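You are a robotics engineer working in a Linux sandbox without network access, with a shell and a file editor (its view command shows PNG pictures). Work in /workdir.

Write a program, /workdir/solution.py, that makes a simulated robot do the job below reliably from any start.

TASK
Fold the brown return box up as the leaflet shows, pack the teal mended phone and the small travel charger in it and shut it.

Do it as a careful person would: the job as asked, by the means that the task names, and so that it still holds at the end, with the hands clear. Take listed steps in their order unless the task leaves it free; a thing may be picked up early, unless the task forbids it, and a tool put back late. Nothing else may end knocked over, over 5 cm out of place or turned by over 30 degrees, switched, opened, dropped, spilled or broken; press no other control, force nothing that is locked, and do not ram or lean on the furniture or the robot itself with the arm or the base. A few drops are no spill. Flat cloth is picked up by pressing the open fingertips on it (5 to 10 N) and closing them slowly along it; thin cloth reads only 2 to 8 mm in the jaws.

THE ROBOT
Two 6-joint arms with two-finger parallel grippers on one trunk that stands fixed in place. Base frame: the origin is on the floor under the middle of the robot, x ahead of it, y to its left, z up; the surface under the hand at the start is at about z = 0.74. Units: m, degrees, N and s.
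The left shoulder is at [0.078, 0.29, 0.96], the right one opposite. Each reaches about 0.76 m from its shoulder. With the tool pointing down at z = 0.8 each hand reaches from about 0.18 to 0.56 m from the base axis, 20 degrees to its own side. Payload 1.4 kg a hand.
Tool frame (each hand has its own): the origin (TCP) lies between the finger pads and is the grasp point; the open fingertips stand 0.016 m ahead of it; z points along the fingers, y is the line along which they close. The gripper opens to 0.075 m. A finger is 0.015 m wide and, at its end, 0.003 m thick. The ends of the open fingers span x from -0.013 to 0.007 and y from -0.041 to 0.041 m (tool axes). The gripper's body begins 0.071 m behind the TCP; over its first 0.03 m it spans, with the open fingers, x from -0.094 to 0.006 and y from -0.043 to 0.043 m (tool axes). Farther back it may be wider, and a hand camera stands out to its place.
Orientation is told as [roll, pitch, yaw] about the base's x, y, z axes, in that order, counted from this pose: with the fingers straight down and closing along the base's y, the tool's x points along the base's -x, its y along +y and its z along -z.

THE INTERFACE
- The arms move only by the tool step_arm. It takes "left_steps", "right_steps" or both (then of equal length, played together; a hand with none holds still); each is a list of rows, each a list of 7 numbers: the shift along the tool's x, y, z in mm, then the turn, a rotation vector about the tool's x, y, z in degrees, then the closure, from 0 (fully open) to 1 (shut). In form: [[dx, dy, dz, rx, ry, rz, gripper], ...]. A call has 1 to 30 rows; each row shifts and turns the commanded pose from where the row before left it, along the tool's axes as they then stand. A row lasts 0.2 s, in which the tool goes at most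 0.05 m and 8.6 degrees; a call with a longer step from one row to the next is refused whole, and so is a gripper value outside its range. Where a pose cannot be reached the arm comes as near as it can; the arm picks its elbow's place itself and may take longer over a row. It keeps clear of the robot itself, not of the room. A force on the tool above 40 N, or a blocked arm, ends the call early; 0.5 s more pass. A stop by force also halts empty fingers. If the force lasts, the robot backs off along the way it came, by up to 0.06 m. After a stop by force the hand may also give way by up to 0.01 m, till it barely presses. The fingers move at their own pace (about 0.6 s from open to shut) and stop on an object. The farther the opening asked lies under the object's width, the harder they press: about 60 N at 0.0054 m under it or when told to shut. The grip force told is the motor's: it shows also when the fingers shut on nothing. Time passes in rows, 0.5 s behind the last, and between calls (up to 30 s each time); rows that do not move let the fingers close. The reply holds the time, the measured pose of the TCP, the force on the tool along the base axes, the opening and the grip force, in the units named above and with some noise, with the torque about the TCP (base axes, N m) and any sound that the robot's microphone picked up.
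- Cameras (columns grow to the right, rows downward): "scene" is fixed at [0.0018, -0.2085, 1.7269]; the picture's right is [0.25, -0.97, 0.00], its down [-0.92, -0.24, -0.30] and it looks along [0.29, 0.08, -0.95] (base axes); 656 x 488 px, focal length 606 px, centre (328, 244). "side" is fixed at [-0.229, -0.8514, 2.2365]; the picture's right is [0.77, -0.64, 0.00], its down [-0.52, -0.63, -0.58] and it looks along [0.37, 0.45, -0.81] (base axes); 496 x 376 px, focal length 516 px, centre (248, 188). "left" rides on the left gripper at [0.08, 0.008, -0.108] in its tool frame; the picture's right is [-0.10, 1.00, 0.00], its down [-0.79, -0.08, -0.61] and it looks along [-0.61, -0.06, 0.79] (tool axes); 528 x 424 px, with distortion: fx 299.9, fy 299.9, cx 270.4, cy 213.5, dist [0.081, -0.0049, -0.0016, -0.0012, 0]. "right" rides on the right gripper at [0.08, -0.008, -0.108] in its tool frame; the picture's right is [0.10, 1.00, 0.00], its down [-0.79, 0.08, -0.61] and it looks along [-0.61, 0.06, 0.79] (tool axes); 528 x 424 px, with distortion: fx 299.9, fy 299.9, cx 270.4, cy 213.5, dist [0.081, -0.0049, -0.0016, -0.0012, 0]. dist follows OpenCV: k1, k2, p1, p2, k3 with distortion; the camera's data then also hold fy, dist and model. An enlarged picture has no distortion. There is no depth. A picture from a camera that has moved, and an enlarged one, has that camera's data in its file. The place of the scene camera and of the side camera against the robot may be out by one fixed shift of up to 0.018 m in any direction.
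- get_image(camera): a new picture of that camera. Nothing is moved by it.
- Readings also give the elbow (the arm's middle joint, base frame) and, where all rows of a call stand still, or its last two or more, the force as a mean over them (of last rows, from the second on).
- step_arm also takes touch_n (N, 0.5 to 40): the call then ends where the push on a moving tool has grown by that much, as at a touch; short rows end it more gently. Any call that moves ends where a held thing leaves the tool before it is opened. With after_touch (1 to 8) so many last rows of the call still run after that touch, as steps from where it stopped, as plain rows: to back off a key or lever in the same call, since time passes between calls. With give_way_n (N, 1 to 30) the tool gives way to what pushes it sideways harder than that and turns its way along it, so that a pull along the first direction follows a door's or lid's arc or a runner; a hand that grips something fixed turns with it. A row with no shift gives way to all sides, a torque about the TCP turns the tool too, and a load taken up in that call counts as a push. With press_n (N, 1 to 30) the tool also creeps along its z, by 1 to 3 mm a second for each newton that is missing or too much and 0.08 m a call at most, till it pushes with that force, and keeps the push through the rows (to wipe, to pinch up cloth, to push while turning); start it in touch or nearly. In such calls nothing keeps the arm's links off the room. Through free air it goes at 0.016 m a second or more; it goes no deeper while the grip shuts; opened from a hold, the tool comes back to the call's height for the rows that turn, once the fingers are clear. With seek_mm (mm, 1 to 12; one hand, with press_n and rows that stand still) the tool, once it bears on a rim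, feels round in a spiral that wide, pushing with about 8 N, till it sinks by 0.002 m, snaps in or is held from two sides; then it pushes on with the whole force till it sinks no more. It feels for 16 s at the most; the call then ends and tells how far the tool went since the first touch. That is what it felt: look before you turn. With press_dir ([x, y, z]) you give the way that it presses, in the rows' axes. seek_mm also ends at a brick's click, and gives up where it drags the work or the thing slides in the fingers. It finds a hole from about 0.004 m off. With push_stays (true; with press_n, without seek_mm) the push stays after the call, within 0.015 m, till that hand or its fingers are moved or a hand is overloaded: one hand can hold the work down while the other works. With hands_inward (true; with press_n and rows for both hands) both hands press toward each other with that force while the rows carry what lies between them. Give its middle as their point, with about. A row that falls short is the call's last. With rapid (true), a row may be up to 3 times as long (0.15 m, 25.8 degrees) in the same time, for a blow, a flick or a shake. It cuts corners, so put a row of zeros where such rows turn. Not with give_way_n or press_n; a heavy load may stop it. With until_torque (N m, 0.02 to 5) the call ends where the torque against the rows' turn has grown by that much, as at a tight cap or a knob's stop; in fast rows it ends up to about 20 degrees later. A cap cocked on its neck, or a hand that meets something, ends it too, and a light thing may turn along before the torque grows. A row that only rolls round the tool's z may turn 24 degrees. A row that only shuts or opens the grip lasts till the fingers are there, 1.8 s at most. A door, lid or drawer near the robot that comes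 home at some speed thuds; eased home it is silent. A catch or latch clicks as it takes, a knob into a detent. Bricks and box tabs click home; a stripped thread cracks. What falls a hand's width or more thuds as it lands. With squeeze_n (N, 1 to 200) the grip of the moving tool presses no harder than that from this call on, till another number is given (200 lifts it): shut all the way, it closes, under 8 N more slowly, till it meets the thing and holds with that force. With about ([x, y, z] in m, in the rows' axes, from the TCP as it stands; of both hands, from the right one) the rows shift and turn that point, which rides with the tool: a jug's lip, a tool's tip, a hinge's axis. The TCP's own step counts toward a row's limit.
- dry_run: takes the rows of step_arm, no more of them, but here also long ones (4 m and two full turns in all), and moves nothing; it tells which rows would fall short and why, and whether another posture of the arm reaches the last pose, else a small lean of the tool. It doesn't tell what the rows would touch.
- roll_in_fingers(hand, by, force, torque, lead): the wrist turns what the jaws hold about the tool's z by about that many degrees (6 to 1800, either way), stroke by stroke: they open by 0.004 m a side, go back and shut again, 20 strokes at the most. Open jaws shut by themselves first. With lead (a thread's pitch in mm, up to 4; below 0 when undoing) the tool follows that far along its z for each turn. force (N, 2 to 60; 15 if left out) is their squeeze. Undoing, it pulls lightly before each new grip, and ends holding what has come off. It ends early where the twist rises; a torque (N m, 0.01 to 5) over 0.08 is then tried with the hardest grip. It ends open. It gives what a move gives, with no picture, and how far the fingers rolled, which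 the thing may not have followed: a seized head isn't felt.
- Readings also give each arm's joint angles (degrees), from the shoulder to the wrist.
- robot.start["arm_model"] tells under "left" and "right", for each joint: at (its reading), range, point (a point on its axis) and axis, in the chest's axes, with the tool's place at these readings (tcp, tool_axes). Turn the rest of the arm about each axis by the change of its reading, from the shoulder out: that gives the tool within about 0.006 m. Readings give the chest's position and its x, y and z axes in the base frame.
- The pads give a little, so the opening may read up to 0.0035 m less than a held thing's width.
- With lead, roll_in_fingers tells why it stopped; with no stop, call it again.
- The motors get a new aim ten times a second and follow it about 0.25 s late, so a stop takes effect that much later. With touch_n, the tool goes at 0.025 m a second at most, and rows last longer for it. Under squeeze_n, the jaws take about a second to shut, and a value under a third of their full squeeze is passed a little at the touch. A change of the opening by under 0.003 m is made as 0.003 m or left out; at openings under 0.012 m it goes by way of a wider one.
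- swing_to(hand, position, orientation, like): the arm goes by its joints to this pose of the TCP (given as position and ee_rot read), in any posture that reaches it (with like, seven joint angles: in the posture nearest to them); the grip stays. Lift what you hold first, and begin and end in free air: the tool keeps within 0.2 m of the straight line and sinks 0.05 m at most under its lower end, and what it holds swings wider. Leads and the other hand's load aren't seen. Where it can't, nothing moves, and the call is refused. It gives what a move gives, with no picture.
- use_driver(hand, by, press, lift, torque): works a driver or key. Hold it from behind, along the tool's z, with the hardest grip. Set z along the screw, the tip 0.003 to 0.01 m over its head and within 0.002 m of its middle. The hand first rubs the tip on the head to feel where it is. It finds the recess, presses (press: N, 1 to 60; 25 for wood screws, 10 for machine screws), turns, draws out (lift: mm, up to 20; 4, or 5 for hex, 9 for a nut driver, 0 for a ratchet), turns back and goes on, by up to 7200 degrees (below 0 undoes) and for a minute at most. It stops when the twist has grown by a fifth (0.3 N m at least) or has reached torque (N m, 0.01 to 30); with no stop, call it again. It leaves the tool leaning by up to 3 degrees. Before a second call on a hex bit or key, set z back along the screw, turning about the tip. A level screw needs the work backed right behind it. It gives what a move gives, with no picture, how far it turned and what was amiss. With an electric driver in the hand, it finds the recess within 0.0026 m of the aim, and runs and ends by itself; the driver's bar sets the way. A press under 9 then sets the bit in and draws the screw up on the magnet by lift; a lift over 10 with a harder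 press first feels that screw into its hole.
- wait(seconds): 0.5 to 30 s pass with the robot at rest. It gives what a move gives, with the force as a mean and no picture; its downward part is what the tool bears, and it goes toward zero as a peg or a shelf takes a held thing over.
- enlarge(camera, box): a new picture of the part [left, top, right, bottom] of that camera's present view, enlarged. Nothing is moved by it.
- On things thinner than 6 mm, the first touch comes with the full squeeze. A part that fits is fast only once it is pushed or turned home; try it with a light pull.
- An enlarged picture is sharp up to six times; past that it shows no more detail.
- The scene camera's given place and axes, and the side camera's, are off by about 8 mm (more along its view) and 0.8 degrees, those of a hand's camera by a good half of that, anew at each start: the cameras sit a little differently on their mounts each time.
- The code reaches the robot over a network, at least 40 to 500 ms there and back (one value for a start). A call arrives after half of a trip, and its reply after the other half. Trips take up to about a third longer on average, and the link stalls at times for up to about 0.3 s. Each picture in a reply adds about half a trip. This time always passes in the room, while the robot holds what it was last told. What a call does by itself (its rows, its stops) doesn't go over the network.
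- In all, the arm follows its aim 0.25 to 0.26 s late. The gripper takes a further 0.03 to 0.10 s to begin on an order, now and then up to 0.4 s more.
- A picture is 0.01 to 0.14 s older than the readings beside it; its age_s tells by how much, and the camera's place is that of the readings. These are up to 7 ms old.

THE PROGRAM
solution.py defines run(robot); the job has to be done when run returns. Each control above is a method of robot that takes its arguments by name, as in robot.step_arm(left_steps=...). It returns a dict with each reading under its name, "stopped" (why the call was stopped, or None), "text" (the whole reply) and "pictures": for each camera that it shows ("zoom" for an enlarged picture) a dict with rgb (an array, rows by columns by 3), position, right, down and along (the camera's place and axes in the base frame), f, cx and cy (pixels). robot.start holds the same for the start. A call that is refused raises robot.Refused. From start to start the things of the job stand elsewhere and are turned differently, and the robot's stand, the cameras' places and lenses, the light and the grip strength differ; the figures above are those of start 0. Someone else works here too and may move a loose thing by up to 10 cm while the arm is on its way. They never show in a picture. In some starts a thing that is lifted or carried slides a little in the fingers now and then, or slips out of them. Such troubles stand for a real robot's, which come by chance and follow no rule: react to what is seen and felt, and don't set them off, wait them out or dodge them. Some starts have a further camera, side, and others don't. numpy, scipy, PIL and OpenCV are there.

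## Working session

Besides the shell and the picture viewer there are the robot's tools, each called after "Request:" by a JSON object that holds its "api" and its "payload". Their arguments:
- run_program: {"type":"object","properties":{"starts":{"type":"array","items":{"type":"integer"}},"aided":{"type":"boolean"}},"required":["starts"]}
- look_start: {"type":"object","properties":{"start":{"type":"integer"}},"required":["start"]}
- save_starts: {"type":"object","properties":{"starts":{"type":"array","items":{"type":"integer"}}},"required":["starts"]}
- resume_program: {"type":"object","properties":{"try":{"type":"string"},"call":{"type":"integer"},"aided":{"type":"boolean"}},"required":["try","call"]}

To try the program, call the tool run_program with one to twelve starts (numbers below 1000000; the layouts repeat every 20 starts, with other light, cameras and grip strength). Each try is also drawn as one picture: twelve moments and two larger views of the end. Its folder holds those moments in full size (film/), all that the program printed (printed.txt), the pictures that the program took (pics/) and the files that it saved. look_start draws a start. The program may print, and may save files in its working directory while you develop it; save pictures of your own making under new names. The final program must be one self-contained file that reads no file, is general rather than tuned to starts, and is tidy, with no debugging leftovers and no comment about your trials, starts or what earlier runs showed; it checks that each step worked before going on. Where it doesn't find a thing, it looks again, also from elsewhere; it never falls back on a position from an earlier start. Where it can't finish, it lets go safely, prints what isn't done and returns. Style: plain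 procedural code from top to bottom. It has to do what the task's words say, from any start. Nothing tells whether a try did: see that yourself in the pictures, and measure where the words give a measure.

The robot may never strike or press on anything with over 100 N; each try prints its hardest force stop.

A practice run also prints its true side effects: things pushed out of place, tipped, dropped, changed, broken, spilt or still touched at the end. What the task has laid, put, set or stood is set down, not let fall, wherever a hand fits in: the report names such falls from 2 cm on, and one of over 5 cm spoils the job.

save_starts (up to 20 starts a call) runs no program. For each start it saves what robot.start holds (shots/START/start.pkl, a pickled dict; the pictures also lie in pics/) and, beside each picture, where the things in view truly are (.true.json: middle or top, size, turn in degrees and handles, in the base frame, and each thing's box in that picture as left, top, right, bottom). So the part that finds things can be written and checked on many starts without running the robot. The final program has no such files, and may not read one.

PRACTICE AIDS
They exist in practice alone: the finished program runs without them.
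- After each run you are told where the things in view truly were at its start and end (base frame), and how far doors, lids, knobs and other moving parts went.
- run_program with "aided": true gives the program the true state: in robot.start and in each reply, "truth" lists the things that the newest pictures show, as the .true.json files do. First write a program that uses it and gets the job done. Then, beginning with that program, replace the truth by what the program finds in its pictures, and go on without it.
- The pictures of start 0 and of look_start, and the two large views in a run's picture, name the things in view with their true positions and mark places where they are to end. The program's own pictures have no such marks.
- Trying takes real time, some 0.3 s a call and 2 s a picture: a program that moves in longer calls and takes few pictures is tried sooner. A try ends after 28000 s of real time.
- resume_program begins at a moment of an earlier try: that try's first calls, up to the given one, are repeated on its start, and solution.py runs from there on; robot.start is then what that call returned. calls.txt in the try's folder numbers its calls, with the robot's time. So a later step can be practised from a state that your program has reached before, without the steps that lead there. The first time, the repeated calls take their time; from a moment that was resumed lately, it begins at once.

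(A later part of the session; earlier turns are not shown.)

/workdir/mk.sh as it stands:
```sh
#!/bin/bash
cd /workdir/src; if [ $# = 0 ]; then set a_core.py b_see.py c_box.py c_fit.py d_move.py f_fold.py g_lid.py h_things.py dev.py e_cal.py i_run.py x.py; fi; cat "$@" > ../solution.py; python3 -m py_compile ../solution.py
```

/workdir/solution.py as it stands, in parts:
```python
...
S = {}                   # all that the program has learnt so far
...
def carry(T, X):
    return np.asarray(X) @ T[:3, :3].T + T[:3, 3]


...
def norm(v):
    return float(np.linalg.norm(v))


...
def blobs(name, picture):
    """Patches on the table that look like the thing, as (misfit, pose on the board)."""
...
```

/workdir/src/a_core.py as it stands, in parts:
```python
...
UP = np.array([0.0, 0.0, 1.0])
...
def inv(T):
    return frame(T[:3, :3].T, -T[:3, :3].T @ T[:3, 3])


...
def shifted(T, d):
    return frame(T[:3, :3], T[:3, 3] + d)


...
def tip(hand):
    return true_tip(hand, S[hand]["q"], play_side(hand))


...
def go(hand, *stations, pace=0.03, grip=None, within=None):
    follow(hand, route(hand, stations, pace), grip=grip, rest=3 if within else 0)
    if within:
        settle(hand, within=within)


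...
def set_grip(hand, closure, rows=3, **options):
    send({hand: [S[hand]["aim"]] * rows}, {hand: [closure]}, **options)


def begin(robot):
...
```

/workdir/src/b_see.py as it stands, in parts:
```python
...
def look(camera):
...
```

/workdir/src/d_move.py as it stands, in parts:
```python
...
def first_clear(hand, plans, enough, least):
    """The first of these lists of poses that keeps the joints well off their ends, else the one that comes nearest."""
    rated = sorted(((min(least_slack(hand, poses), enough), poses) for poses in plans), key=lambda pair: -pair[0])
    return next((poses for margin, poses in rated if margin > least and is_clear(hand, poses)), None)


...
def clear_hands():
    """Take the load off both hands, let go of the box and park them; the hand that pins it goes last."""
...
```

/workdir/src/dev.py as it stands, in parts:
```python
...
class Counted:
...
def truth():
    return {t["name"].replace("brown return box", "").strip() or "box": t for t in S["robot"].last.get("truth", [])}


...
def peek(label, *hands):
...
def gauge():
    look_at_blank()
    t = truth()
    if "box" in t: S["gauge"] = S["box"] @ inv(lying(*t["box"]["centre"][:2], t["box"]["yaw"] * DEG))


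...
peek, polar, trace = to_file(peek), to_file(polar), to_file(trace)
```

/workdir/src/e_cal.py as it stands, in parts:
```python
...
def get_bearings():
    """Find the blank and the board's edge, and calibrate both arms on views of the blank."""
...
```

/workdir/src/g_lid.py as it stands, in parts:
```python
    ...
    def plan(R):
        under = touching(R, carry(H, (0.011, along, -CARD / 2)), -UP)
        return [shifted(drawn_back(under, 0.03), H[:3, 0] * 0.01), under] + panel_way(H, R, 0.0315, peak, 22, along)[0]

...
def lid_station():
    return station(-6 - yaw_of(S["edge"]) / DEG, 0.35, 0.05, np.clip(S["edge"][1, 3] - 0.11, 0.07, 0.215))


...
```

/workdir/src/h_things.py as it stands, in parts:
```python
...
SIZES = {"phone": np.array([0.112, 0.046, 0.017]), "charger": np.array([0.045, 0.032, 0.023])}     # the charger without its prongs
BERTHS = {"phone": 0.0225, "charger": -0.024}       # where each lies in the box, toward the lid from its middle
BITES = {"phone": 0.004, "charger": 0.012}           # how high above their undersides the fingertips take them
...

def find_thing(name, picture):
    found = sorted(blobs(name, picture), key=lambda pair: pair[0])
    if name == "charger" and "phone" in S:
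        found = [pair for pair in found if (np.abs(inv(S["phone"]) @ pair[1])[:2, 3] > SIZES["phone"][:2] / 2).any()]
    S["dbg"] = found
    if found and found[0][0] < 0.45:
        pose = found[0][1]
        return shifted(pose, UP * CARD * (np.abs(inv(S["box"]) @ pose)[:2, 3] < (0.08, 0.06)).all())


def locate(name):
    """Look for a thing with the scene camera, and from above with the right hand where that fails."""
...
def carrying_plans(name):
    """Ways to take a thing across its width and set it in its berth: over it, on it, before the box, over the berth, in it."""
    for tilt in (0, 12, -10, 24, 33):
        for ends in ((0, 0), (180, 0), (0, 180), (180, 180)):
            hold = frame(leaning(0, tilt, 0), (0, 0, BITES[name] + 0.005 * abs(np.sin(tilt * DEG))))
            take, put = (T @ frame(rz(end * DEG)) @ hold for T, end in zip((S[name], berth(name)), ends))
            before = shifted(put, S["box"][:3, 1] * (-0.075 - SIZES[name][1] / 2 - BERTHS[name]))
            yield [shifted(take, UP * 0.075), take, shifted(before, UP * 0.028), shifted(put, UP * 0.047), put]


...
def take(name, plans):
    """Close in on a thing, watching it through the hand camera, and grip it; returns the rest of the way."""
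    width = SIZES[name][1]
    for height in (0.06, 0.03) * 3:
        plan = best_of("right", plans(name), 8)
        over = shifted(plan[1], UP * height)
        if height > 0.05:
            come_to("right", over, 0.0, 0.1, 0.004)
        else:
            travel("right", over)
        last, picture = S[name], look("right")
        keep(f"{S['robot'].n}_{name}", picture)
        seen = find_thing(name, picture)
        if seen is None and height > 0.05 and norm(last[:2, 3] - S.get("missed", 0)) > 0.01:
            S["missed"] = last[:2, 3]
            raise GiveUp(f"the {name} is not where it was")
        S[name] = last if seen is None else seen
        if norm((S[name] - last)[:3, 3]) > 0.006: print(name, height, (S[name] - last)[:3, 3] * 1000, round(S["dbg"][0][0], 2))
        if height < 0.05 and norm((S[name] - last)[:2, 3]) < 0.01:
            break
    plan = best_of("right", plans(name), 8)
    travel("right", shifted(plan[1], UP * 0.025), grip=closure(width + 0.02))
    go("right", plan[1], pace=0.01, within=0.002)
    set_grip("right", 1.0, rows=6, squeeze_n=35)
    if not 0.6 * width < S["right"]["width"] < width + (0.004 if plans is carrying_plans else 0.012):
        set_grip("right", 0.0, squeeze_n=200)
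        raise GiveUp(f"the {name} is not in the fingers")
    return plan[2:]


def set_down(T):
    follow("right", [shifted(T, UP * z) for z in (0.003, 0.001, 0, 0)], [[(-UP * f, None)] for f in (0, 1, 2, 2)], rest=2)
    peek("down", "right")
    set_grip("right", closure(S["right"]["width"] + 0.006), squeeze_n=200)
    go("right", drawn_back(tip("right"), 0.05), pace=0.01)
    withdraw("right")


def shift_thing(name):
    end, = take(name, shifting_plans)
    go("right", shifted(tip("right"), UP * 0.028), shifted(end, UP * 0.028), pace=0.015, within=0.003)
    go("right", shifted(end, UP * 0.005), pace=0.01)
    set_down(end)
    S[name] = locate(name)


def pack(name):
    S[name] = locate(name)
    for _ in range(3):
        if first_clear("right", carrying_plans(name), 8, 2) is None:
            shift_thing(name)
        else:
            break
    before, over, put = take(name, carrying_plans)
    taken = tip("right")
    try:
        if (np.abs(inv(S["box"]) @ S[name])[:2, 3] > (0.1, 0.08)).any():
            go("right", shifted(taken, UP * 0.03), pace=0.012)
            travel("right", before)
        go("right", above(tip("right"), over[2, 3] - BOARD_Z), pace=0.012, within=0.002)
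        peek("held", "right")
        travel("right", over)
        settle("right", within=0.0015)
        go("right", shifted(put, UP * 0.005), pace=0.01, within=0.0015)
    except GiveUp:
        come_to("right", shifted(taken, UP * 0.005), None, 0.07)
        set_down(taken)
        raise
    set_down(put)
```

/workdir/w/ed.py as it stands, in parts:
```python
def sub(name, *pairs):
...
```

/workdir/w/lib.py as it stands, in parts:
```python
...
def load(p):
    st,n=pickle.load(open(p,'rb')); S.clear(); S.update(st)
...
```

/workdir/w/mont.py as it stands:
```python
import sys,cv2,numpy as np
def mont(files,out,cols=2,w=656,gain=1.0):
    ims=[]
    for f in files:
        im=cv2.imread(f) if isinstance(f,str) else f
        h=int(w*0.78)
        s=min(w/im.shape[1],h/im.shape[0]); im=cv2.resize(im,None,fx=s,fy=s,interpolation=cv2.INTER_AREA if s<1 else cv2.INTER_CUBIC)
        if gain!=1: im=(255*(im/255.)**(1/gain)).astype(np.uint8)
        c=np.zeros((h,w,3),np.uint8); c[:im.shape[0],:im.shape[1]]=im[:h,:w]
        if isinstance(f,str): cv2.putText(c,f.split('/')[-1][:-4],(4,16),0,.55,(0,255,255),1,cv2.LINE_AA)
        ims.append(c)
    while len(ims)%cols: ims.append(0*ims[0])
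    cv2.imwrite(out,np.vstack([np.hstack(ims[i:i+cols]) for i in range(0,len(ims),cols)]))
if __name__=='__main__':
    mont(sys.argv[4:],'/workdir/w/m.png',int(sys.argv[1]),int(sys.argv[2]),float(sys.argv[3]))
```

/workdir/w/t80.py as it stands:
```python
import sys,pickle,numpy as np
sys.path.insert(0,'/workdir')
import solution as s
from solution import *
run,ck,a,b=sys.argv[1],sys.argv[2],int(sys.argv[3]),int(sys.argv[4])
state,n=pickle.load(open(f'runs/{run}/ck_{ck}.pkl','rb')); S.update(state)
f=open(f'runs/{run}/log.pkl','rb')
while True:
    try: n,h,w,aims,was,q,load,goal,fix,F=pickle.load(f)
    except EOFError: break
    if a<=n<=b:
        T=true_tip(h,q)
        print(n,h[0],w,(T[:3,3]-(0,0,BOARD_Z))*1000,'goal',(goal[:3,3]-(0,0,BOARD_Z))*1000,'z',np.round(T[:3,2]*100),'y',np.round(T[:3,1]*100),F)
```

```bash
cd /workdir; for s in 52 57 51; do echo == $s; n=$(grep '^charger' runs/164_start$s/ck.txt | cut -d' ' -f2); awk -v n=$n '$1>n && $1<n+75' runs/164_start$s/trace.txt | sed 's/, Lwing.*Rwing [0-9]*//; s/back/bk/g; s/  */ /g' | cut -c1-170; done
```

```text
== 52
861 w50 [ 5.3 151.4 110.4] [-4.7 -1.1 0.5] F [1.7 2.7 0. ] box+1+0+0t0 flap 59, lid 10, Rwing 92, Lwing 93, Lbk ear 90
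863 w50 [ 10.5 128.8 129.6] [ 0.5 -0.7 -1.6] F [ 2.3 1.9 -0.6] box+1+0+0t1 flap 59, lid 10, Rwing 92, Lwing 93, Lbk ear 90
865 w47 [ 10.4 101.5 148. ] [ 0.4 -1.4 1.9] F [ 0.7 1.5 -0.3] box+1+0+0t1 flap 60, lid 9, Rwing 92, Lwing 93, Lbk ear 90
867 w44 [ 10.5 74.1 154. ] [ 0.5 -1.3 0.8] F [ 2.2 2.3 -0.5] box+1+0+0t1 flap 59, lid 10, Rwing 92, Lwing 93, bk 73
869 w41 [ 9. 50.5 150.1] [-1. -0.6 -1.6] F [ 2. 1.8 -0.7] box+1+0+0t1 flap 59, lid 12, Rwing 92, Lwing 93, bk 82
871 w38 [ 8.5 34.4 144.5] [-1.5 0.3 -1. ] F [1.7 1.6 0.7] box+1+0+0t1 flap 61, lid 14, Rwing 92, Lwing 93, bk 87
873 w36 [ 8.9 25.1 139.9] [-1.1 -0.5 -0.1] F [2.4 0.3 1.2] box+1-1+0t1 flap 67, lid 15, Rwing 92, Lwing 93, bk 91
880 w36 [ 7. 6.5 130.6] [-3. -4.9 -2. ] F [0.8 0.9 0.9] box+1-1+0t0 flap 71, lid 24, Rwing 92, Lwing 93, bk 91, Rbk ear 90, Lbk ear 90
882 w36 [ 6.9 -5.9 123.6] [-3.1 -4.7 0.5] F [-2.8 0.2 0.8] box+1-1+0t0 flap 78, lid 31, Rwing 92, Lwing 93, bk 91, Rbk ear 90
884 w36 [ 7.6 -17.9 112. ] [-2.4 -5.9 0. ] F [-3.1 0.8 0.3] box+1-1+0t0 flap 81, lid 40, Rwing 92, Lwing 93, bk 91
886 w36 [ 7.8 -24.6 99.6] [-2.2 -1.9 0.1] F [-2.6 0.6 1.6] box+1-1+0t0 flap 87, lid 48, Rwing 92, Lwing 93, bk 90
888 w35 [ 11.3 -30.8 85.9] [1.3 0.6 0.6] F [-1.6 0.2 1.1] box+1-1+0t0 flap 89, lid 57, Rwing 92, Lwing 93, bk 89
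890 w35 [ 11.5 -29. 78.5] [1.5 1.7 0.5] F [-1.3 -0.6 2.2] box+1+0+0t0 flap 90, lid 69, Rwing 92, Lwing 93, bk 82
892 w35 [ 13.1 -25.3 73.1] [3.1 4.1 2.9] F [-2.1 1. 1. ] box+1+8+1t0 flap 89, lid 71, Rwing 92, Lwing 92, bk 83
894 w23 [ 14.4 -19.4 72. ] [ 4.4 4.9 -0.4] F [ 2.5 -2.1 -0.6] box+1+19+2t0 flap 82, lid 75, Rwing 91, Lwing 92, bk 84
896 w23 [ 12.4 -26.4 61.6] [ 2.4 2.3 -0.1] F [0.2 0.8 0.6] box+1+19+2t0 flap 70, lid 79, Rwing 91, Lwing 92, bk 86
898 w23 [ 11.7 -29.9 58.2] [1.7 1.8 7.4] F [-0.1 0.3 4.8] box+1+19+2t0 flap 66, lid 81, Rwing 91, Lwing 92, bk 86
900 w23 [ 10.4 -33.6 47.6] [ 0.4 2.2 -0.8] F [ 2.6 -1.2 3.2] box+1+19+2t0 flap 42, lid 86, Rwing 91, Lwing 92, bk 88
902 w26 [ 9.8 -37.2 46.9] [-0.2 2.4 -0.2] F [ 0.8 -0.8 3.1] box+1+19+2t0 flap 37, lid 86, Rwing 91, Lwing 92, bk 89
904 w26 [ 10.2 -38.3 48.8] [0.2 4.2 1.2] F [1.3 0.9 5.8] box+1+19+2t0 flap 28, lid 86, Rwing 91, Lwing 92, bk 91
906 w26 [ 9.9 -37.9 46.5] [-0.1 6.7 2.8] F [ 0.9 2.6 15.3] box+1+19+2t0 flap 12, lid 87, Rwing 91, Lwing 92, bk 91
908 w26 [ 9.3 -37.3 44.2] [-0.7 7.2 0.5] F [-1.5 4.2 18.4] box+1+19+2t0 flap -13, lid 88, Rwing 91, Lwing 92, bk 90
== 57
904 w50 [ 6.3 151.4 111.6] [-3.7 -1. 1.7] F [1.6 1.8 0.4] box+1-0-0t0 flap 57, lid 3, Rwing 93, Lwing 94, Lbk ear 92
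906 w50 [ 11.7 129. 128.7] [ 1.7 -0.5 -2.5] F [ 2.2 1.4 -1. ] box+1-0-0t0 flap 57, lid 4, Rwing 93, Lwing 94, Lbk ear 92
908 w47 [ 9.9 101.7 147.7] [-0.1 -1.2 1.5] F [ 1.8 2.6 -1. ] box+0-0-0t0 flap 57, lid 6, Rwing 93, Lwing 94, Lbk ear 92
910 w44 [ 8.6 72.9 154.7] [-1.4 -2.5 1.6] F [1.6 1.8 0.2] box+0-0-0t0 flap 57, lid 8, Rwing 93, Lwing 94, bk 74
912 w41 [ 8.6 50.6 154.4] [-1.4 -0.5 2.7] F [0.6 2.2 1.5] box+0-0-0t0 flap 47, lid 10, Rwing 93, Lwing 94, bk 83
914 w39 [ 9. 33.3 142.6] [-1. -0.8 -2.9] F [1.8 1.4 1.8] box+0-1-0t0 flap 65, lid 12, Rwing 93, Lwing 94, bk 89
916 w35 [ 9.5 26.3 138.8] [-0.5 0.7 -1.2] F [ 1.3 -0. 3.4] box+0-1-0t0 flap 71, lid 14, Rwing 93, Lwing 94, bk 91
923 w35 [ 6.8 8. 130.3] [-3.2 -3.5 -2.3] F [-0.4 -0. 0.7] box+0-1-0t0 flap 72, lid 24, Rwing 93, Lwing 94, bk 91, Rbk ear 92, Lbk ear 92
925 w35 [ 6.8 -5.2 123.6] [-3.2 -4. 0.4] F [-3. 0.2 2.5] box+0-1-0t0 flap 74, lid 32, Rwing 93, Lwing 94, bk 91, Rbk ear 92
927 w35 [ 7.9 -17.1 111. ] [-2.1 -5.1 -1. ] F [-3. 0.6 1.9] box+1-1-0t0 flap 77, lid 41, Rwing 93, Lwing 94, bk 91
929 w35 [ 7.6 -25.8 99.9] [-2.4 -3. 0.4] F [-3.1 0.7 1.7] box+1-1-0t0 flap 80, lid 49, Rwing 93, Lwing 94, bk 91
931 w35 [ 8.9 -33.5 85.9] [-1.1 -2.1 0.7] F [-2.9 0.6 2. ] box+1-1-0t0 flap 82, lid 57, Rwing 93, Lwing 94, bk 90
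933 w35 [ 15.7 -26.5 80. ] [5.7 4.1 2. ] F [-1.2 0.5 1.4] box+5+4+3t0 flap 83, lid 66, Rwing 93, Lwing 94, bk 86
935 w35 [ 14.3 -27.1 72.3] [4.3 2.3 2.2] F [-1.3 0.3 1.6] box+5+4+3t0 flap 84, lid 72, Rwing 93, Lwing 94, bk 83
937 w25 [ 12.3 -19.6 72.8] [2.3 4.7 0.4] F [ 2.2 -3.7 0.3] box+2+18+2t0 flap 75, lid 75, Rwing 93, Lwing 94, bk 84
939 w25 [ 10.1 -26.6 61.1] [ 0.1 2. -0.6] F [-0.7 1.4 0.7] box+2+18+2t0 flap 69, lid 79, Rwing 93, Lwing 94, bk 86
941 w25 [ 11.2 -29.4 57.3] [1.2 2.3 6.6] F [-1. 1.9 4. ] box+2+18+2t0 flap 67, lid 81, Rwing 93, Lwing 94, bk 86
943 w25 [ 11. -33.7 47.9] [ 1. 2.2 -0.5] F [ 1.6 -1.4 3.2] box+2+18+2t0 flap 44, lid 86, Rwing 93, Lwing 94, bk 87
945 w28 [ 10.1 -37.5 46.2] [ 0.1 2. -0.9] F [ 1.8 -1. 3.8] box+2+18+2t0 flap 35, lid 85, Rwing 93, Lwing 94, bk 90
947 w28 [ 10.1 -38.3 49. ] [0.1 4.2 1.5] F [1. 0.4 4.9] box+2+18+2t0 flap 28, lid 86, Rwing 93, Lwing 94, bk 91
949 w28 [ 10. -38.8 46.5] [0. 5.8 2.8] F [ 0.3 1.4 11.4] box+2+19+2t0 flap 12, lid 87, Rwing 93, Lwing 94, bk 91
951 w28 [ 8.9 -39.1 44.8] [-1.1 5.5 1.1] F [-0. 2.6 15.5] box+2+19+2t0 flap 6, lid 87, Rwing 93, Lwing 94, bk 91
== 51
896 w50 [ 6.7 149.6 115.4] [-3.3 -2.8 5.5] F [0.2 3.1 2.5] box-0-0-1t0 flap 65, lid 10, Rwing 92, Lwing 94, Lbk ear 92
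898 w50 [ 12.4 129.7 130.6] [ 2.4 0.1 -0.5] F [1.4 2.2 0.3] box-0-0-1t0 flap 64, lid 9, Rwing 92, Lwing 94, Lbk ear 92
900 w47 [ 11.1 100.9 146. ] [ 1.1 -2. -0.1] F [ 2.3 1. -0.9] box-0-0-1t0 flap 66, lid 9, Rwing 92, Lwing 94, Lbk ear 92
902 w44 [ 9.5 75.3 152.1] [-0.5 -0. -1.1] F [2.8 1.5 0.1] box-0-0-1t0 flap 62, lid 9, Rwing 92, Lwing 94, bk 73
904 w40 [ 9.2 50.9 155.1] [-0.8 -0.3 3.4] F [2.5 2.1 3.2] box-0-0-1t0 flap 48, lid 10, Rwing 92, Lwing 94, bk 83
907 w37 [ 9.6 27.5 154.5] [-0.4 -6.6 9. ] F [0.9 0.7 6.2] box-0-0-1t0 flap 34, lid 13, Rwing 92, Lwing 94, bk 90
909 w36 [ 9.9 21.8 153.1] [-0.1 -3.8 13. ] F [0. 2.4 9.5] box-0-0-1t0 flap 32, lid 18, Rwing 92, Lwing 94, bk 88
916 w34 [ 6.3 8.3 128.9] [-3.7 -3.1 -3.7] F [ 0.3 -0.7 0.1] box-0-0-1t0 flap 78, lid 24, Rwing 92, Lwing 94, bk 91, Rbk ear 92, Lbk ear 92
918 w34 [ 6.5 -6.5 121. ] [-3.5 -5.4 -2.1] F [-2.8 1.2 0.8] box-0-0-1t0 flap 78, lid 33, Rwing 92, Lwing 94, bk 91, Rbk ear 92
920 w35 [ 7.6 -17. 110.8] [-2.4 -5.1 -1.2] F [-2.7 0.3 1.5] box-0-0-1t0 flap 83, lid 41, Rwing 92, Lwing 94, bk 91
922 w35 [ 7.8 -24.5 99.8] [-2.2 -1.7 0.3] F [-3.2 0.6 1.7] box-0-0-1t0 flap 86, lid 48, Rwing 92, Lwing 94, bk 91
924 w35 [ 10.1 -29.9 86. ] [0.1 1.5 0.7] F [-3.7 0.6 1.8] box+1-0-1t0 flap 88, lid 59, Rwing 92, Lwing 94, bk 88
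926 w35 [ 10.7 -27.9 78.4] [0.7 2.8 0.5] F [-2.3 -0.3 0.1] box+2+1+0t0 flap 89, lid 68, Rwing 92, Lwing 94, bk 83
928 w35 [ 13. -26.1 74.6] [3. 3.2 4.4] F [-3.2 -0.3 2.4] box+2+2+0t0 flap 98, lid 70, Rwing 92, Lwing 94, bk 83
930 w22 [ 15.4 -21.3 74.5] [5.4 3. 2.1] F [-0. -2.3 0.8] box+3+5+0t0 flap 117, lid 72, Rwing 92, Lwing 94, bk 83
932 w23 [ 14.1 -26.3 60.3] [ 4.1 2.4 -1.4] F [-1.7 1.5 0.6] box+3+5+0t0 flap 114, lid 79, Rwing 92, Lwing 94, bk 85
934 w23 [ 14.1 -30.2 48.4] [ 4.1 1.6 -2.4] F [-0.9 2.9 1.9] box+3+5+0t0 flap 113, lid 84, Rwing 92, Lwing 94, bk 87
936 w25 [ 3.8 -29. 46.7] [-6.2 6.8 -1.7] F [ 2.6 -1.4 0.5] box-5+12-3t0 flap 89, lid 88, Rwing 92, Lwing 94, bk 86
938 w28 [ 2.9 -31.4 44.5] [-7.1 8.2 -2.6] F [ 0.9 -1.2 0.7] box-5+12-3t0 flap 89, lid 89, Rwing 92, Lwing 94, bk 87
940 w28 [ 3. -35.7 43.9] [-7. 6.8 -3.6] F [ 2.2 -0.5 1.5] box-5+12-3t0 flap 88, lid 91, Rwing 92, Lwing 94, bk 87
942 w28 [ 3.4 -41.3 39.2] [-6.6 3.3 -4.5] F [-0.3 0.3 3. ] box-5+12-3t0 flap 88, lid 92, Rwing 92, Lwing 94, bk 90
944 w28 [ 4.5 -44.6 39. ] [-5.5 0. -4.7] F [-0.5 0.5 3.7] box-5+12-3t0 flap 87, lid 93, Rwing 92, Lwing 94, bk 90
```

```bash
cd /workdir; python3 w/t80.py 164_start59 816 820 853 | cut -c1-150; python3 - <<'E'
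import pickle,numpy as np
for n in ('0816_0_move_the_box','825_phone','828_phone','0854_0_phone','0912_0_phone'):
    p,t,s=pickle.load(open(f'/workdir/runs/164_start59/p_{n}.pkl','rb'))
    print(n,[(k[:14],np.round(np.array(v['centre'])*1000),v.get('yaw')) for k,v in t.items() if 'phone' in k or 'charger' in k or k=='box'])
E
python3 w/mont.py 3 528 1.0 runs/164_start59/p_0816_0_move_the_box.png runs/164_start59/p_825_phone.png runs/164_start59/p_0854_0_phone.png
```

```text
820 r take:2019/pack [ 220.1 -459.1  214.7] goal [ 219.9 -459.3  214.6] z [  -0.    0. -100.] y [ -1. 100.   0.] [-0.8, -0.6, -0.3]
821 r take:2019/pack [ 518.2 -151.8   93.8] goal [ 528.5 -153.3  100. ] z [ 17.  36. -92.] y [-89.  45.   1.] [-3.4, -0.5, -1.0]
822 r take:2019/pack [ 523.3 -158.1   60.3] goal [ 528.5 -153.3   66. ] z [ 17.  36. -92.] y [-89.  46.   2.] [0.4, 0.0, 0.7]
823 r take:2019/pack [ 526.7 -156.    61.6] goal [ 528.5 -153.3   66. ] z [ 18.  36. -91.] y [-89.  46.   0.] [0.0, 0.1, -0.8]
824 r take:2019/pack [ 531.6 -152.6   66.9] goal [ 528.5 -153.3   66. ] z [ 20.  37. -91.] y [-89.  46.  -1.] [-1.0, -0.2, -0.8]
827 r take:2021/pack [ 520.9 -152.3   27.9] goal [ 529.1 -149.4   36. ] z [ 16.  35. -92.] y [-89.  46.   2.] [0.3, 0.0, -0.6]
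830 r take:2033/pack [ 525.8 -156.1   25.9] goal [ 527.2 -153.4   31. ] z [ 18.  36. -92.] y [-89.  46.   1.] [3.6, 0.9, -0.6]
831 r take:2034/pack [ 522.4 -154.3    0.1] goal [ 527.2 -153.4    6. ] z [ 17.  36. -92.] y [-89.  46.   2.] [-1.0, -1.7, 3.2]
832 r take:2034/pack [ 523.2 -153.9    0.9] goal [ 527.2 -153.4    6. ] z [ 17.  36. -92.] y [-89.  46.   1.] [0.0, -0.5, 0.8]
833 r take:2034/pack [ 527.2 -151.2    2.1] goal [ 527.2 -153.4    6. ] z [ 19.  36. -91.] y [-89.  45.  -0.] [2.5, 0.6, -0.7]
834 r take:2034/pack [ 530.  -152.9    8.2] goal [ 527.2 -153.4    6. ] z [ 20.  36. -91.] y [-89.  46.  -1.] [1.0, 0.2, -1.4]
835 r set_grip:413/take [ 528.1 -153.9    8.1] goal [ 527.2 -153.4    6. ] z [ 19.  36. -91.] y [-89.  46.  -0.] [2.5, 0.1, 0.0]
836 r pack:2069/packing [ 528.2 -153.6   33.1] goal [ 528.3 -154.3   37.7] z [ 18.  36. -91.] y [-89.  46.   0.] [0.2, 0.3, -2.1]
837 r pack:2070/packing [360.8  12.6  34.5] goal [367.   13.4  36.8] z [ 38.  -5. -92.] y [  9. 100.  -2.] [2.1, 3.4, -1.8]
838 r pack:2071/packing [363.4  10.7  55.4] goal [361.5  11.9  55.8] z [ 38.  -6. -92.] y [10. 99. -2.] [0.0, 0.2, -2.0]
839 r pack:2073/packing [376.9 134.9  50.8] goal [381.2 133.   55.8] z [ 40.  -5. -92.] y [11. 99. -0.] [-2.8, -4.1, -1.0]
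840 r pack:2074/packing [380.6 133.3  58.9] goal [381.2 133.   55.8] z [ 40.  -5. -91.] y [12. 99. -0.] [0.7, 1.3, -1.3]
841 r pack:2074/packing [380.4 132.4  57.8] goal [381.2 133.   55.8] z [ 40.  -5. -91.] y [12. 99. -1.] [2.0, 3.4, -1.1]
842 r pack:2074/packing [381.5 128.5  49.9] goal [381.2 133.   55.8] z [ 40.  -6. -92.] y [13. 99. -1.] [2.6, 3.2, -0.7]
843 r pack:2075/packing [377.9 130.7   9.8] goal [381.2 133.   13.8] z [ 40.  -6. -92.] y [11. 99. -2.] [-0.9, -0.1, 3.2]
844 r pack:2075/packing [379.6 132.2  11. ] goal [381.2 133.   13.8] z [ 40.  -5. -91.] y [11. 99. -1.] [1.9, 2.9, -1.0]
845 r pack:2075/packing [379.7 132.5  11.1] goal [381.2 133.   13.8] z [ 40.  -5. -91.] y [11. 99. -1.] [0.2, 2.3, -0.8]
846 r pack:2075/packing [380.7 130.4  11.3] goal [381.2 133.   13.8] z [ 40.  -6. -91.] y [12. 99. -1.] [-0.8, -1.3, -1.7]
847 r set_down:2043/pack [379.2 132.8   9.3] goal [381.2 133.    8.8] z [ 40.  -5. -92.] y [12. 99.  0.] [1.4, 1.9, 9.5]
848 r set_grip:413/set_down [377.2 130.4   2.1] goal [381.2 133.    8.8] z [ 39.  -5. -92.] y [12. 99. -1.] [0.4, 0.3, 4.3]
849 r set_down:2046/pack [356.2 135.9  48.1] goal [358.7 132.7  48.8] z [ 39.  -5. -92.] y [12. 99. -0.] [-0.2, -0.2, -0.7]
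850 r withdraw:1089/set_down [354.6 127.6 156.7] goal [356.3 135.3 160. ] z [ 40.  -4. -92.] y [12. 99.  1.] [1.6, 2.1, -0.4]
851 r withdraw:1090/set_down [ 217.7 -459.5  215.5] goal [ 220. -460.  214.] z [  -0.   -0. -100.] y [  3. 100.  -0.] [1.0, -1.1, 1.1]
0816_0_move_the_box [('box', array([382., 109., 747.]), -7.0), ('teal mended ph', array([ 529., -157.,  754.]), 62.0), ('small travel c', array([493., -51., 757.]), 148.0)]
825_phone [('box', array([382., 109., 747.]), -7.0), ('teal mended ph', array([ 529., -157.,  754.]), 62.0), ('small travel c', array([493., -51., 757.]), 148.0)]
828_phone [('box', array([382., 109., 747.]), -7.0), ('teal mended ph', array([ 529., -157.,  754.]), 62.0), ('small travel c', array([493., -51., 757.]), 148.0)]
0854_0_phone [('box', array([399., 131., 747.]), 12.0), ('teal mended ph', array([382., 128., 757.]), -4.0), ('small travel c', array([444.,  46., 757.]), 64.0)]
0912_0_phone [('box', array([384., 116., 747.]), -6.0), ('teal mended ph', array([378., 138., 757.]), -6.0), ('small travel c', array([447.,  23., 757.]), 42.0)]
```

View /workdir/w/m.png

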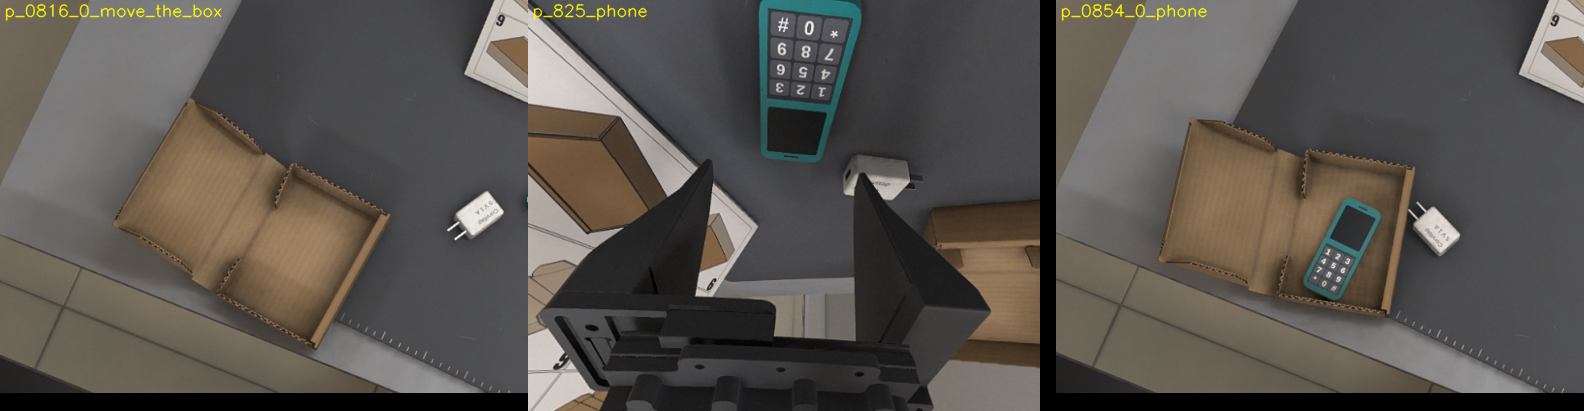

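```bash
cd /workdir; cat > w/t81.py <<'E'
import sys,pickle,glob,re
sys.path.insert(0,'/workdir')
from solution import *
for f in sorted(glob.glob('/workdir/runs/16[34]_*/p_[0-9]*_*.pkl')):
    m=re.search(r'start(\d+)/p_(\d+)_(phone|charger).pkl',f)
    if not m: continue
    p,t,s=pickle.load(open(f,'rb')); S.update(s); name=m[3]
    T=[v for k,v in t.items() if name in k]
    if not T: print(m[1],m[2],name,'no truth'); continue
    c=carry(S['gauge'],T[0]['centre'])
    found=sorted(blobs(name,p),key=lambda x:x[0])
    good=[x for x in found if norm(x[1][:2,3]-c[:2])<0.02]
    bad=[x for x in found if norm(x[1][:2,3]-c[:2])>=0.02]
    if not good or bad and bad[0][0]<0.45 or good[0][0]>0.2:
        print(m[1],m[2],name,'good',(round(good[0][0],2),(good[0][1][:2,3]-c[:2])*1000) if good else None,'bad',(round(bad[0][0],2),bad[0][1][:2,3]*1000,round(norm(bad[0][1][:2,3]-c[:2])*1000)) if bad else None, np.array([v['centre'] for k,v in t.items() if 'leaf' in k]).ravel()*1000)
E
python3 w/t81.py
```

```text
42 44 charger good (np.float64(-0.33), array([8.1, 1.8])) bad (np.float64(0.09), array([ 495.6, -131.8]), 124) [ 718. -145.  879.]
42 47 charger good (np.float64(-0.14), array([8.1, 2.3])) bad (np.float64(0.2), array([ 496.5, -131.2]), 124) [ 718. -145.  879.]
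42 855 charger good (np.float64(-0.14), array([10.5,  3. ])) bad (np.float64(-0.35), array([ 609.5, -246. ]), 293) []
42 871 charger good (np.float64(-0.2), array([10.8,  3.7])) bad (np.float64(-0.45), array([ 609.5, -250. ]), 294) []
42 887 charger good (np.float64(-0.1), array([10.1,  3. ])) bad (np.float64(-0.32), array([ 609., -248.]), 293) []
45 835 phone good None bad None [ 698. -133.  879.]
45 853 phone good None bad None [ 698. -133.  879.]
47 813 phone good None bad None [ 785. -175.  879.]
47 830 phone good None bad None [ 785. -175.  879.]
47 873 charger good (np.float64(0.64), array([-12.9, -11.4])) bad None []
50 47 charger good (np.float64(-0.32), array([ -4.2, -10.1])) bad (np.float64(0.24), array([461.8, -59. ]), 118) [ 633. -132.  879.]
51 854 charger good (np.float64(-0.62), array([ 1.4, -8.9])) bad (np.float64(0.28), array([337. , 138.5]), 245) []
53 809 phone good None bad None []
53 828 phone good None bad None []
53 831 phone good None bad None []
59 885 phone good None bad None []
59 925 charger good (np.float64(0.64), array([-8.5, -5.9])) bad (np.float64(-0.02), array([647.5, -43.5]), 213) []
59 946 charger good (np.float64(0.52), array([-7.6, -6.2])) bad (np.float64(0.18), array([648.5, -42.5]), 214) []
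59 966 charger good (np.float64(0.56), array([-5.6, -3.7])) bad (np.float64(-0.07), array([654.5, -43.5]), 220) []
```

```bash
cd /workdir; sed -n 1,140p src/b_see.py
```

```text
# ---------------------------------------------------------------- the blank (mm; u to its right, v toward the lid)

HALF_OUTLINE = [
    (27.5, -145.3), (30.5, -148.3), (60.5, -148.3), (63, -145.3), (75.8, -145.3), (78.7, -107.7), (79, -102),
    (83.3, -102), (83.3, -68), (82, -62), (82.5, -59), (84.8, -59), (84.8, -109.3), (109.3, -109.3), (119, -89.5),
    (119, -59), (121, -59), (121, 59), (119, 59), (119, 85), (109, 105), (85, 105), (85, 59), (82, 59), (82, 102),
    (78.3, 102), (78.3, 107.3), (83.5, 108.2), (88.3, 111.3), (96.3, 119.5), (102.5, 129), (108.4, 141),
    (108.4, 195.5), (78.3, 208), (78.3, 215), (72.3, 215.5), (60.5, 245.3)]
OUTLINE = np.array(HALF_OUTLINE + [(-u, v) for u, v in HALF_OUTLINE[::-1]]) / 1000


def edge_samples(polygon, step, shortest):
    """Points along a polygon's longer edges, with the outward normals."""
    turn = np.sign(cv2.contourArea(polygon.astype(np.float32), True))
    points, normals = [], []
    for a, b in zip(polygon, np.roll(polygon, -1, 0)):
        length = norm(b - a)
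        if length >= shortest:
            n = max(1, int((length - 0.003) / step))
            for t in (np.arange(n) + 0.5) / n:
                points.append(a + (b - a) * (0.0015 + t * (length - 0.003)) / length)
                normals.append(turn * np.array([b[1] - a[1], a[0] - b[0]]) / length)
    return np.array(points), np.array(normals)


def lying(x, y, yaw):
    return frame(rz(yaw), (x, y, BOARD_Z + CARD / 2))


# ---------------------------------------------------------------- cameras

def camera_frame(picture):
    u, _, v = np.linalg.svd(np.stack([picture["right"], picture["down"], picture["along"]], 1))
    return frame(u @ v, picture["position"])


def pixels(picture, X):
    """Where points given in the camera's own axes fall in the picture."""
    depth = np.maximum(X[..., 2], 1e-3)
    x, y = X[..., 0] / depth, X[..., 1] / depth
    if picture.get("dist") is not None:
        k1, k2, p1, p2, k3 = picture["dist"]
        r2 = np.minimum(x * x + y * y, 4)
        k = 1 + r2 * (k1 + r2 * (k2 + r2 * k3))
        x, y = x * k + 2 * p1 * x * y + p2 * (r2 + 2 * x * x), y * k + p1 * (r2 + 2 * y * y) + 2 * p2 * x * y
    return np.stack([picture["cx"] + picture["f"] * x, picture["cy"] + picture.get("fy", picture["f"]) * y], -1)


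def project(picture, X):
    return pixels(picture, carry(inv(picture["pose"]), X))


def hand_camera(hand, q, side, fix=None):
    fix = S[hand]["fix"] if fix is None else fix
    return true_tip(hand, q, side, fix) @ S[hand]["mount"] @ nudge(fix[12:18])


def look(camera):
    picture = dict(S["robot"].get_image(camera=camera)["pictures"][camera])
    if camera in HANDS:
        picture.update(hand=camera, q=S[camera]["q"], side=play_side(camera), width=S[camera]["width"])
        picture["pose"] = hand_camera(camera, picture["q"], picture["side"])
    else:
        picture["pose"] = camera_frame(picture) @ nudge(S.get("scene_fix", np.zeros(6)))
    picture["hidden"] = robot_mask(picture)
    return picture


def look_closely(points):
    """An enlarged part of the scene camera's view that holds these points."""
    view = S["scene"]
    spots = project(view, points)
    middle, half = (spots.max(0) + spots.min(0)) / 2, (spots.max(0) - spots.min(0)) / 2 + 8
    size = np.array(view["rgb"].shape[1::-1])
    half = size * np.clip((half / size).max(), 1 / 12, 0.5)
    middle = np.clip(middle, half, size - half)
    box = [int(v) for v in (*(middle - half), *(middle + half))]
    picture = dict(S["robot"].enlarge(camera="scene", box=box)["pictures"]["zoom"])
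    picture["pose"] = camera_frame(picture) @ nudge(S.get("scene_fix", np.zeros(6)))
    picture["hidden"] = robot_mask(picture)
    return picture


def corners(xs, ys, zs):
    return np.array([(x, y, z) for x in xs for y in ys for z in zs]) / 1000


BODY = [corners((-80, 75), (-130, 130), (1480,)), corners((-90, 170), (-450, 450), (860,))]     # the robot's head and shelf


def hand_shapes(width):
    """Convex pieces of a gripper, in the axes of its fingertips."""
    shapes = []
    for s in (-1, 1):
        half = width * 500
        cuts = [corners((back, 7), (s * half, s * (half + thick)), (-depth,))
                for depth, back, thick in ((0, -6, 2.5), (29, -32, 8), (52, -55, 18), (77, -98, 28), (90, -98, 28))]
        shapes += [np.vstack(pair) for pair in zip(cuts, cuts[1:])]
    return shapes + [corners((-98, 10), (-48 - width * 100, 48 + width * 100), (-82, -112))]


def arm_shapes(hand):
    """Convex pieces of a whole arm as it stands, in the base frame."""
    T = tip(hand)
    shapes = [carry(T, s) for s in hand_shapes(S[hand]["width"])]
    shapes += [carry(T, corners((-80, -8), (-36, 36), (-110, -165))), carry(T, corners((-20, 80), (-2, 18), (-117, -133))),
               carry(T, corners((72, 112), (-20, 24), (-106, -146)))]
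    joints = links(hand, S[hand]["q"])[:4]
    ball = np.vstack([corners((-577, 577), (-577, 577), (-577, 577)), np.eye(3), -np.eye(3)])
    for a, b, radius in zip(joints, joints[1:], (0.06, 0.055, 0.065)):
        shapes.append(np.vstack([a + ball * radius, b + ball * radius]))
    return shapes


def robot_mask(picture):
    """The part of a picture that the robot may cover."""
    mask = np.zeros(picture["rgb"].shape[:2], np.uint8)
    for hand in HANDS:
        shapes = arm_shapes(hand)
        for shape in shapes[:9] if picture.get("hand") == hand else shapes:
            X = carry(inv(picture["pose"]), shape)
            if (X[:, 2] > 0.01).sum() > 2:
                spots = np.clip(pixels(picture, X[X[:, 2] > 0.01]), -5000, 5000)
                cv2.fillConvexPoly(mask, cv2.convexHull(spots.astype(np.int32)), 1)
    grow = 9 if S.get("calibrated") else 31
    return cv2.dilate(mask, np.ones((grow, grow), np.uint8)) > 0


def sample(image, spots):
    spots = spots.astype(np.float32)
    return cv2.remap(image, spots[..., 0], spots[..., 1], cv2.INTER_LINEAR, borderValue=(np.nan,) * 3)


def brownness(picture):
    rgb = cv2.GaussianBlur(picture["rgb"].astype(np.float32), (0, 0), 0.7)
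    return rgb[..., 0] - rgb[..., 2]
```

```bash
cd /workdir; cp -r src src_164; cat > w/e1.py <<'E'
from ed import *
sub("h_things.py",
('''def find_thing(name, picture):
    found = sorted(blobs(name, picture), key=lambda pair: pair[0])
''','''def find_thing(name, picture, near=None):
    """The thing's pose, or None; where it is expected near a place, patches far from there count less."""
    found = [(misfit + (0 if near is None else 6 * norm((pose - near)[:2, 3]) - 0.25), pose) for misfit, pose in blobs(name, picture)]
    found.sort(key=lambda pair: pair[0])
'''),
('''        over = shifted(plan[1], UP * height)
''','''        over = shifted(plan[1], UP * height + plan[1][:3, 0] * height * SIZES[name][0] * 4)
'''),
("seen = find_thing(name, picture)","seen = find_thing(name, picture, last)"),
("shifted(before, UP * 0.028), shifted(put, UP * 0.047), put]","shifted(before, UP * 0.04), shifted(put, UP * 0.052), put]"),
('''shifted(tip("right"), UP * 0.028), shifted(end, UP * 0.028)''','''shifted(tip("right"), UP * 0.04), shifted(end, UP * 0.04)'''),
('''go("right", shifted(taken, UP * 0.03), pace=0.012)''','''go("right", shifted(taken, UP * 0.043), pace=0.012)'''),
('''BERTHS = {"phone": 0.0225, "charger": -0.024}''','''BERTHS = {"phone": 0.025, "charger": -0.022}'''),
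('''    set_grip("right", 1.0, rows=6, squeeze_n=35)
''','''    peek("taking", "right")
    set_grip("right", 1.0, rows=6, squeeze_n=35)
    peek("taken", "right")
'''))
E
PYTHONPATH=w python3 w/e1.py; cat > src/x.py <<'E'


def run(robot):
    begin(Counted(robot))
    get_bearings()
    gauge()
    S["peeks"] = ["blocked", "taking", "taken"]
    S["mute"] = [""]
    blank = S["box"]
    for name in SIZES:
        S[name] = locate(name)
    for name in SIZES:
        for _ in range(2):
            try:
                S["box"] = blank
                S[name] = locate(name)
                S["box"] = lid_station()
                direct = first_clear("right", carrying_plans(name), 8, 2) is not None
                take(name, carrying_plans if direct else shifting_plans)
                T = tip("right")
                go("right", shifted(T, UP * 0.04), pace=0.012, within=0.003)
                look("right")
                t = [v for k, v in truth().items() if name in k]
                print(name, direct, [(np.round(carry(inv(tip("right")), carry(S["gauge"], v["centre"])) * 1000), v.get("tilt")) for v in t])
                go("right", shifted(T, UP * 0.005), pace=0.012)
                set_down(T)
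                break
            except GiveUp as e:
                print(name, e)
                clear_hands()
E
./mk.sh; grep -n "def lid_station" -A2 src/g_lid.py
```

```text
118:def lid_station():
119-    return station(-6 - yaw_of(S["edge"]) / DEG, 0.35, 0.05, np.clip(S["edge"][1, 3] - 0.11, 0.07, 0.215))
120-
```

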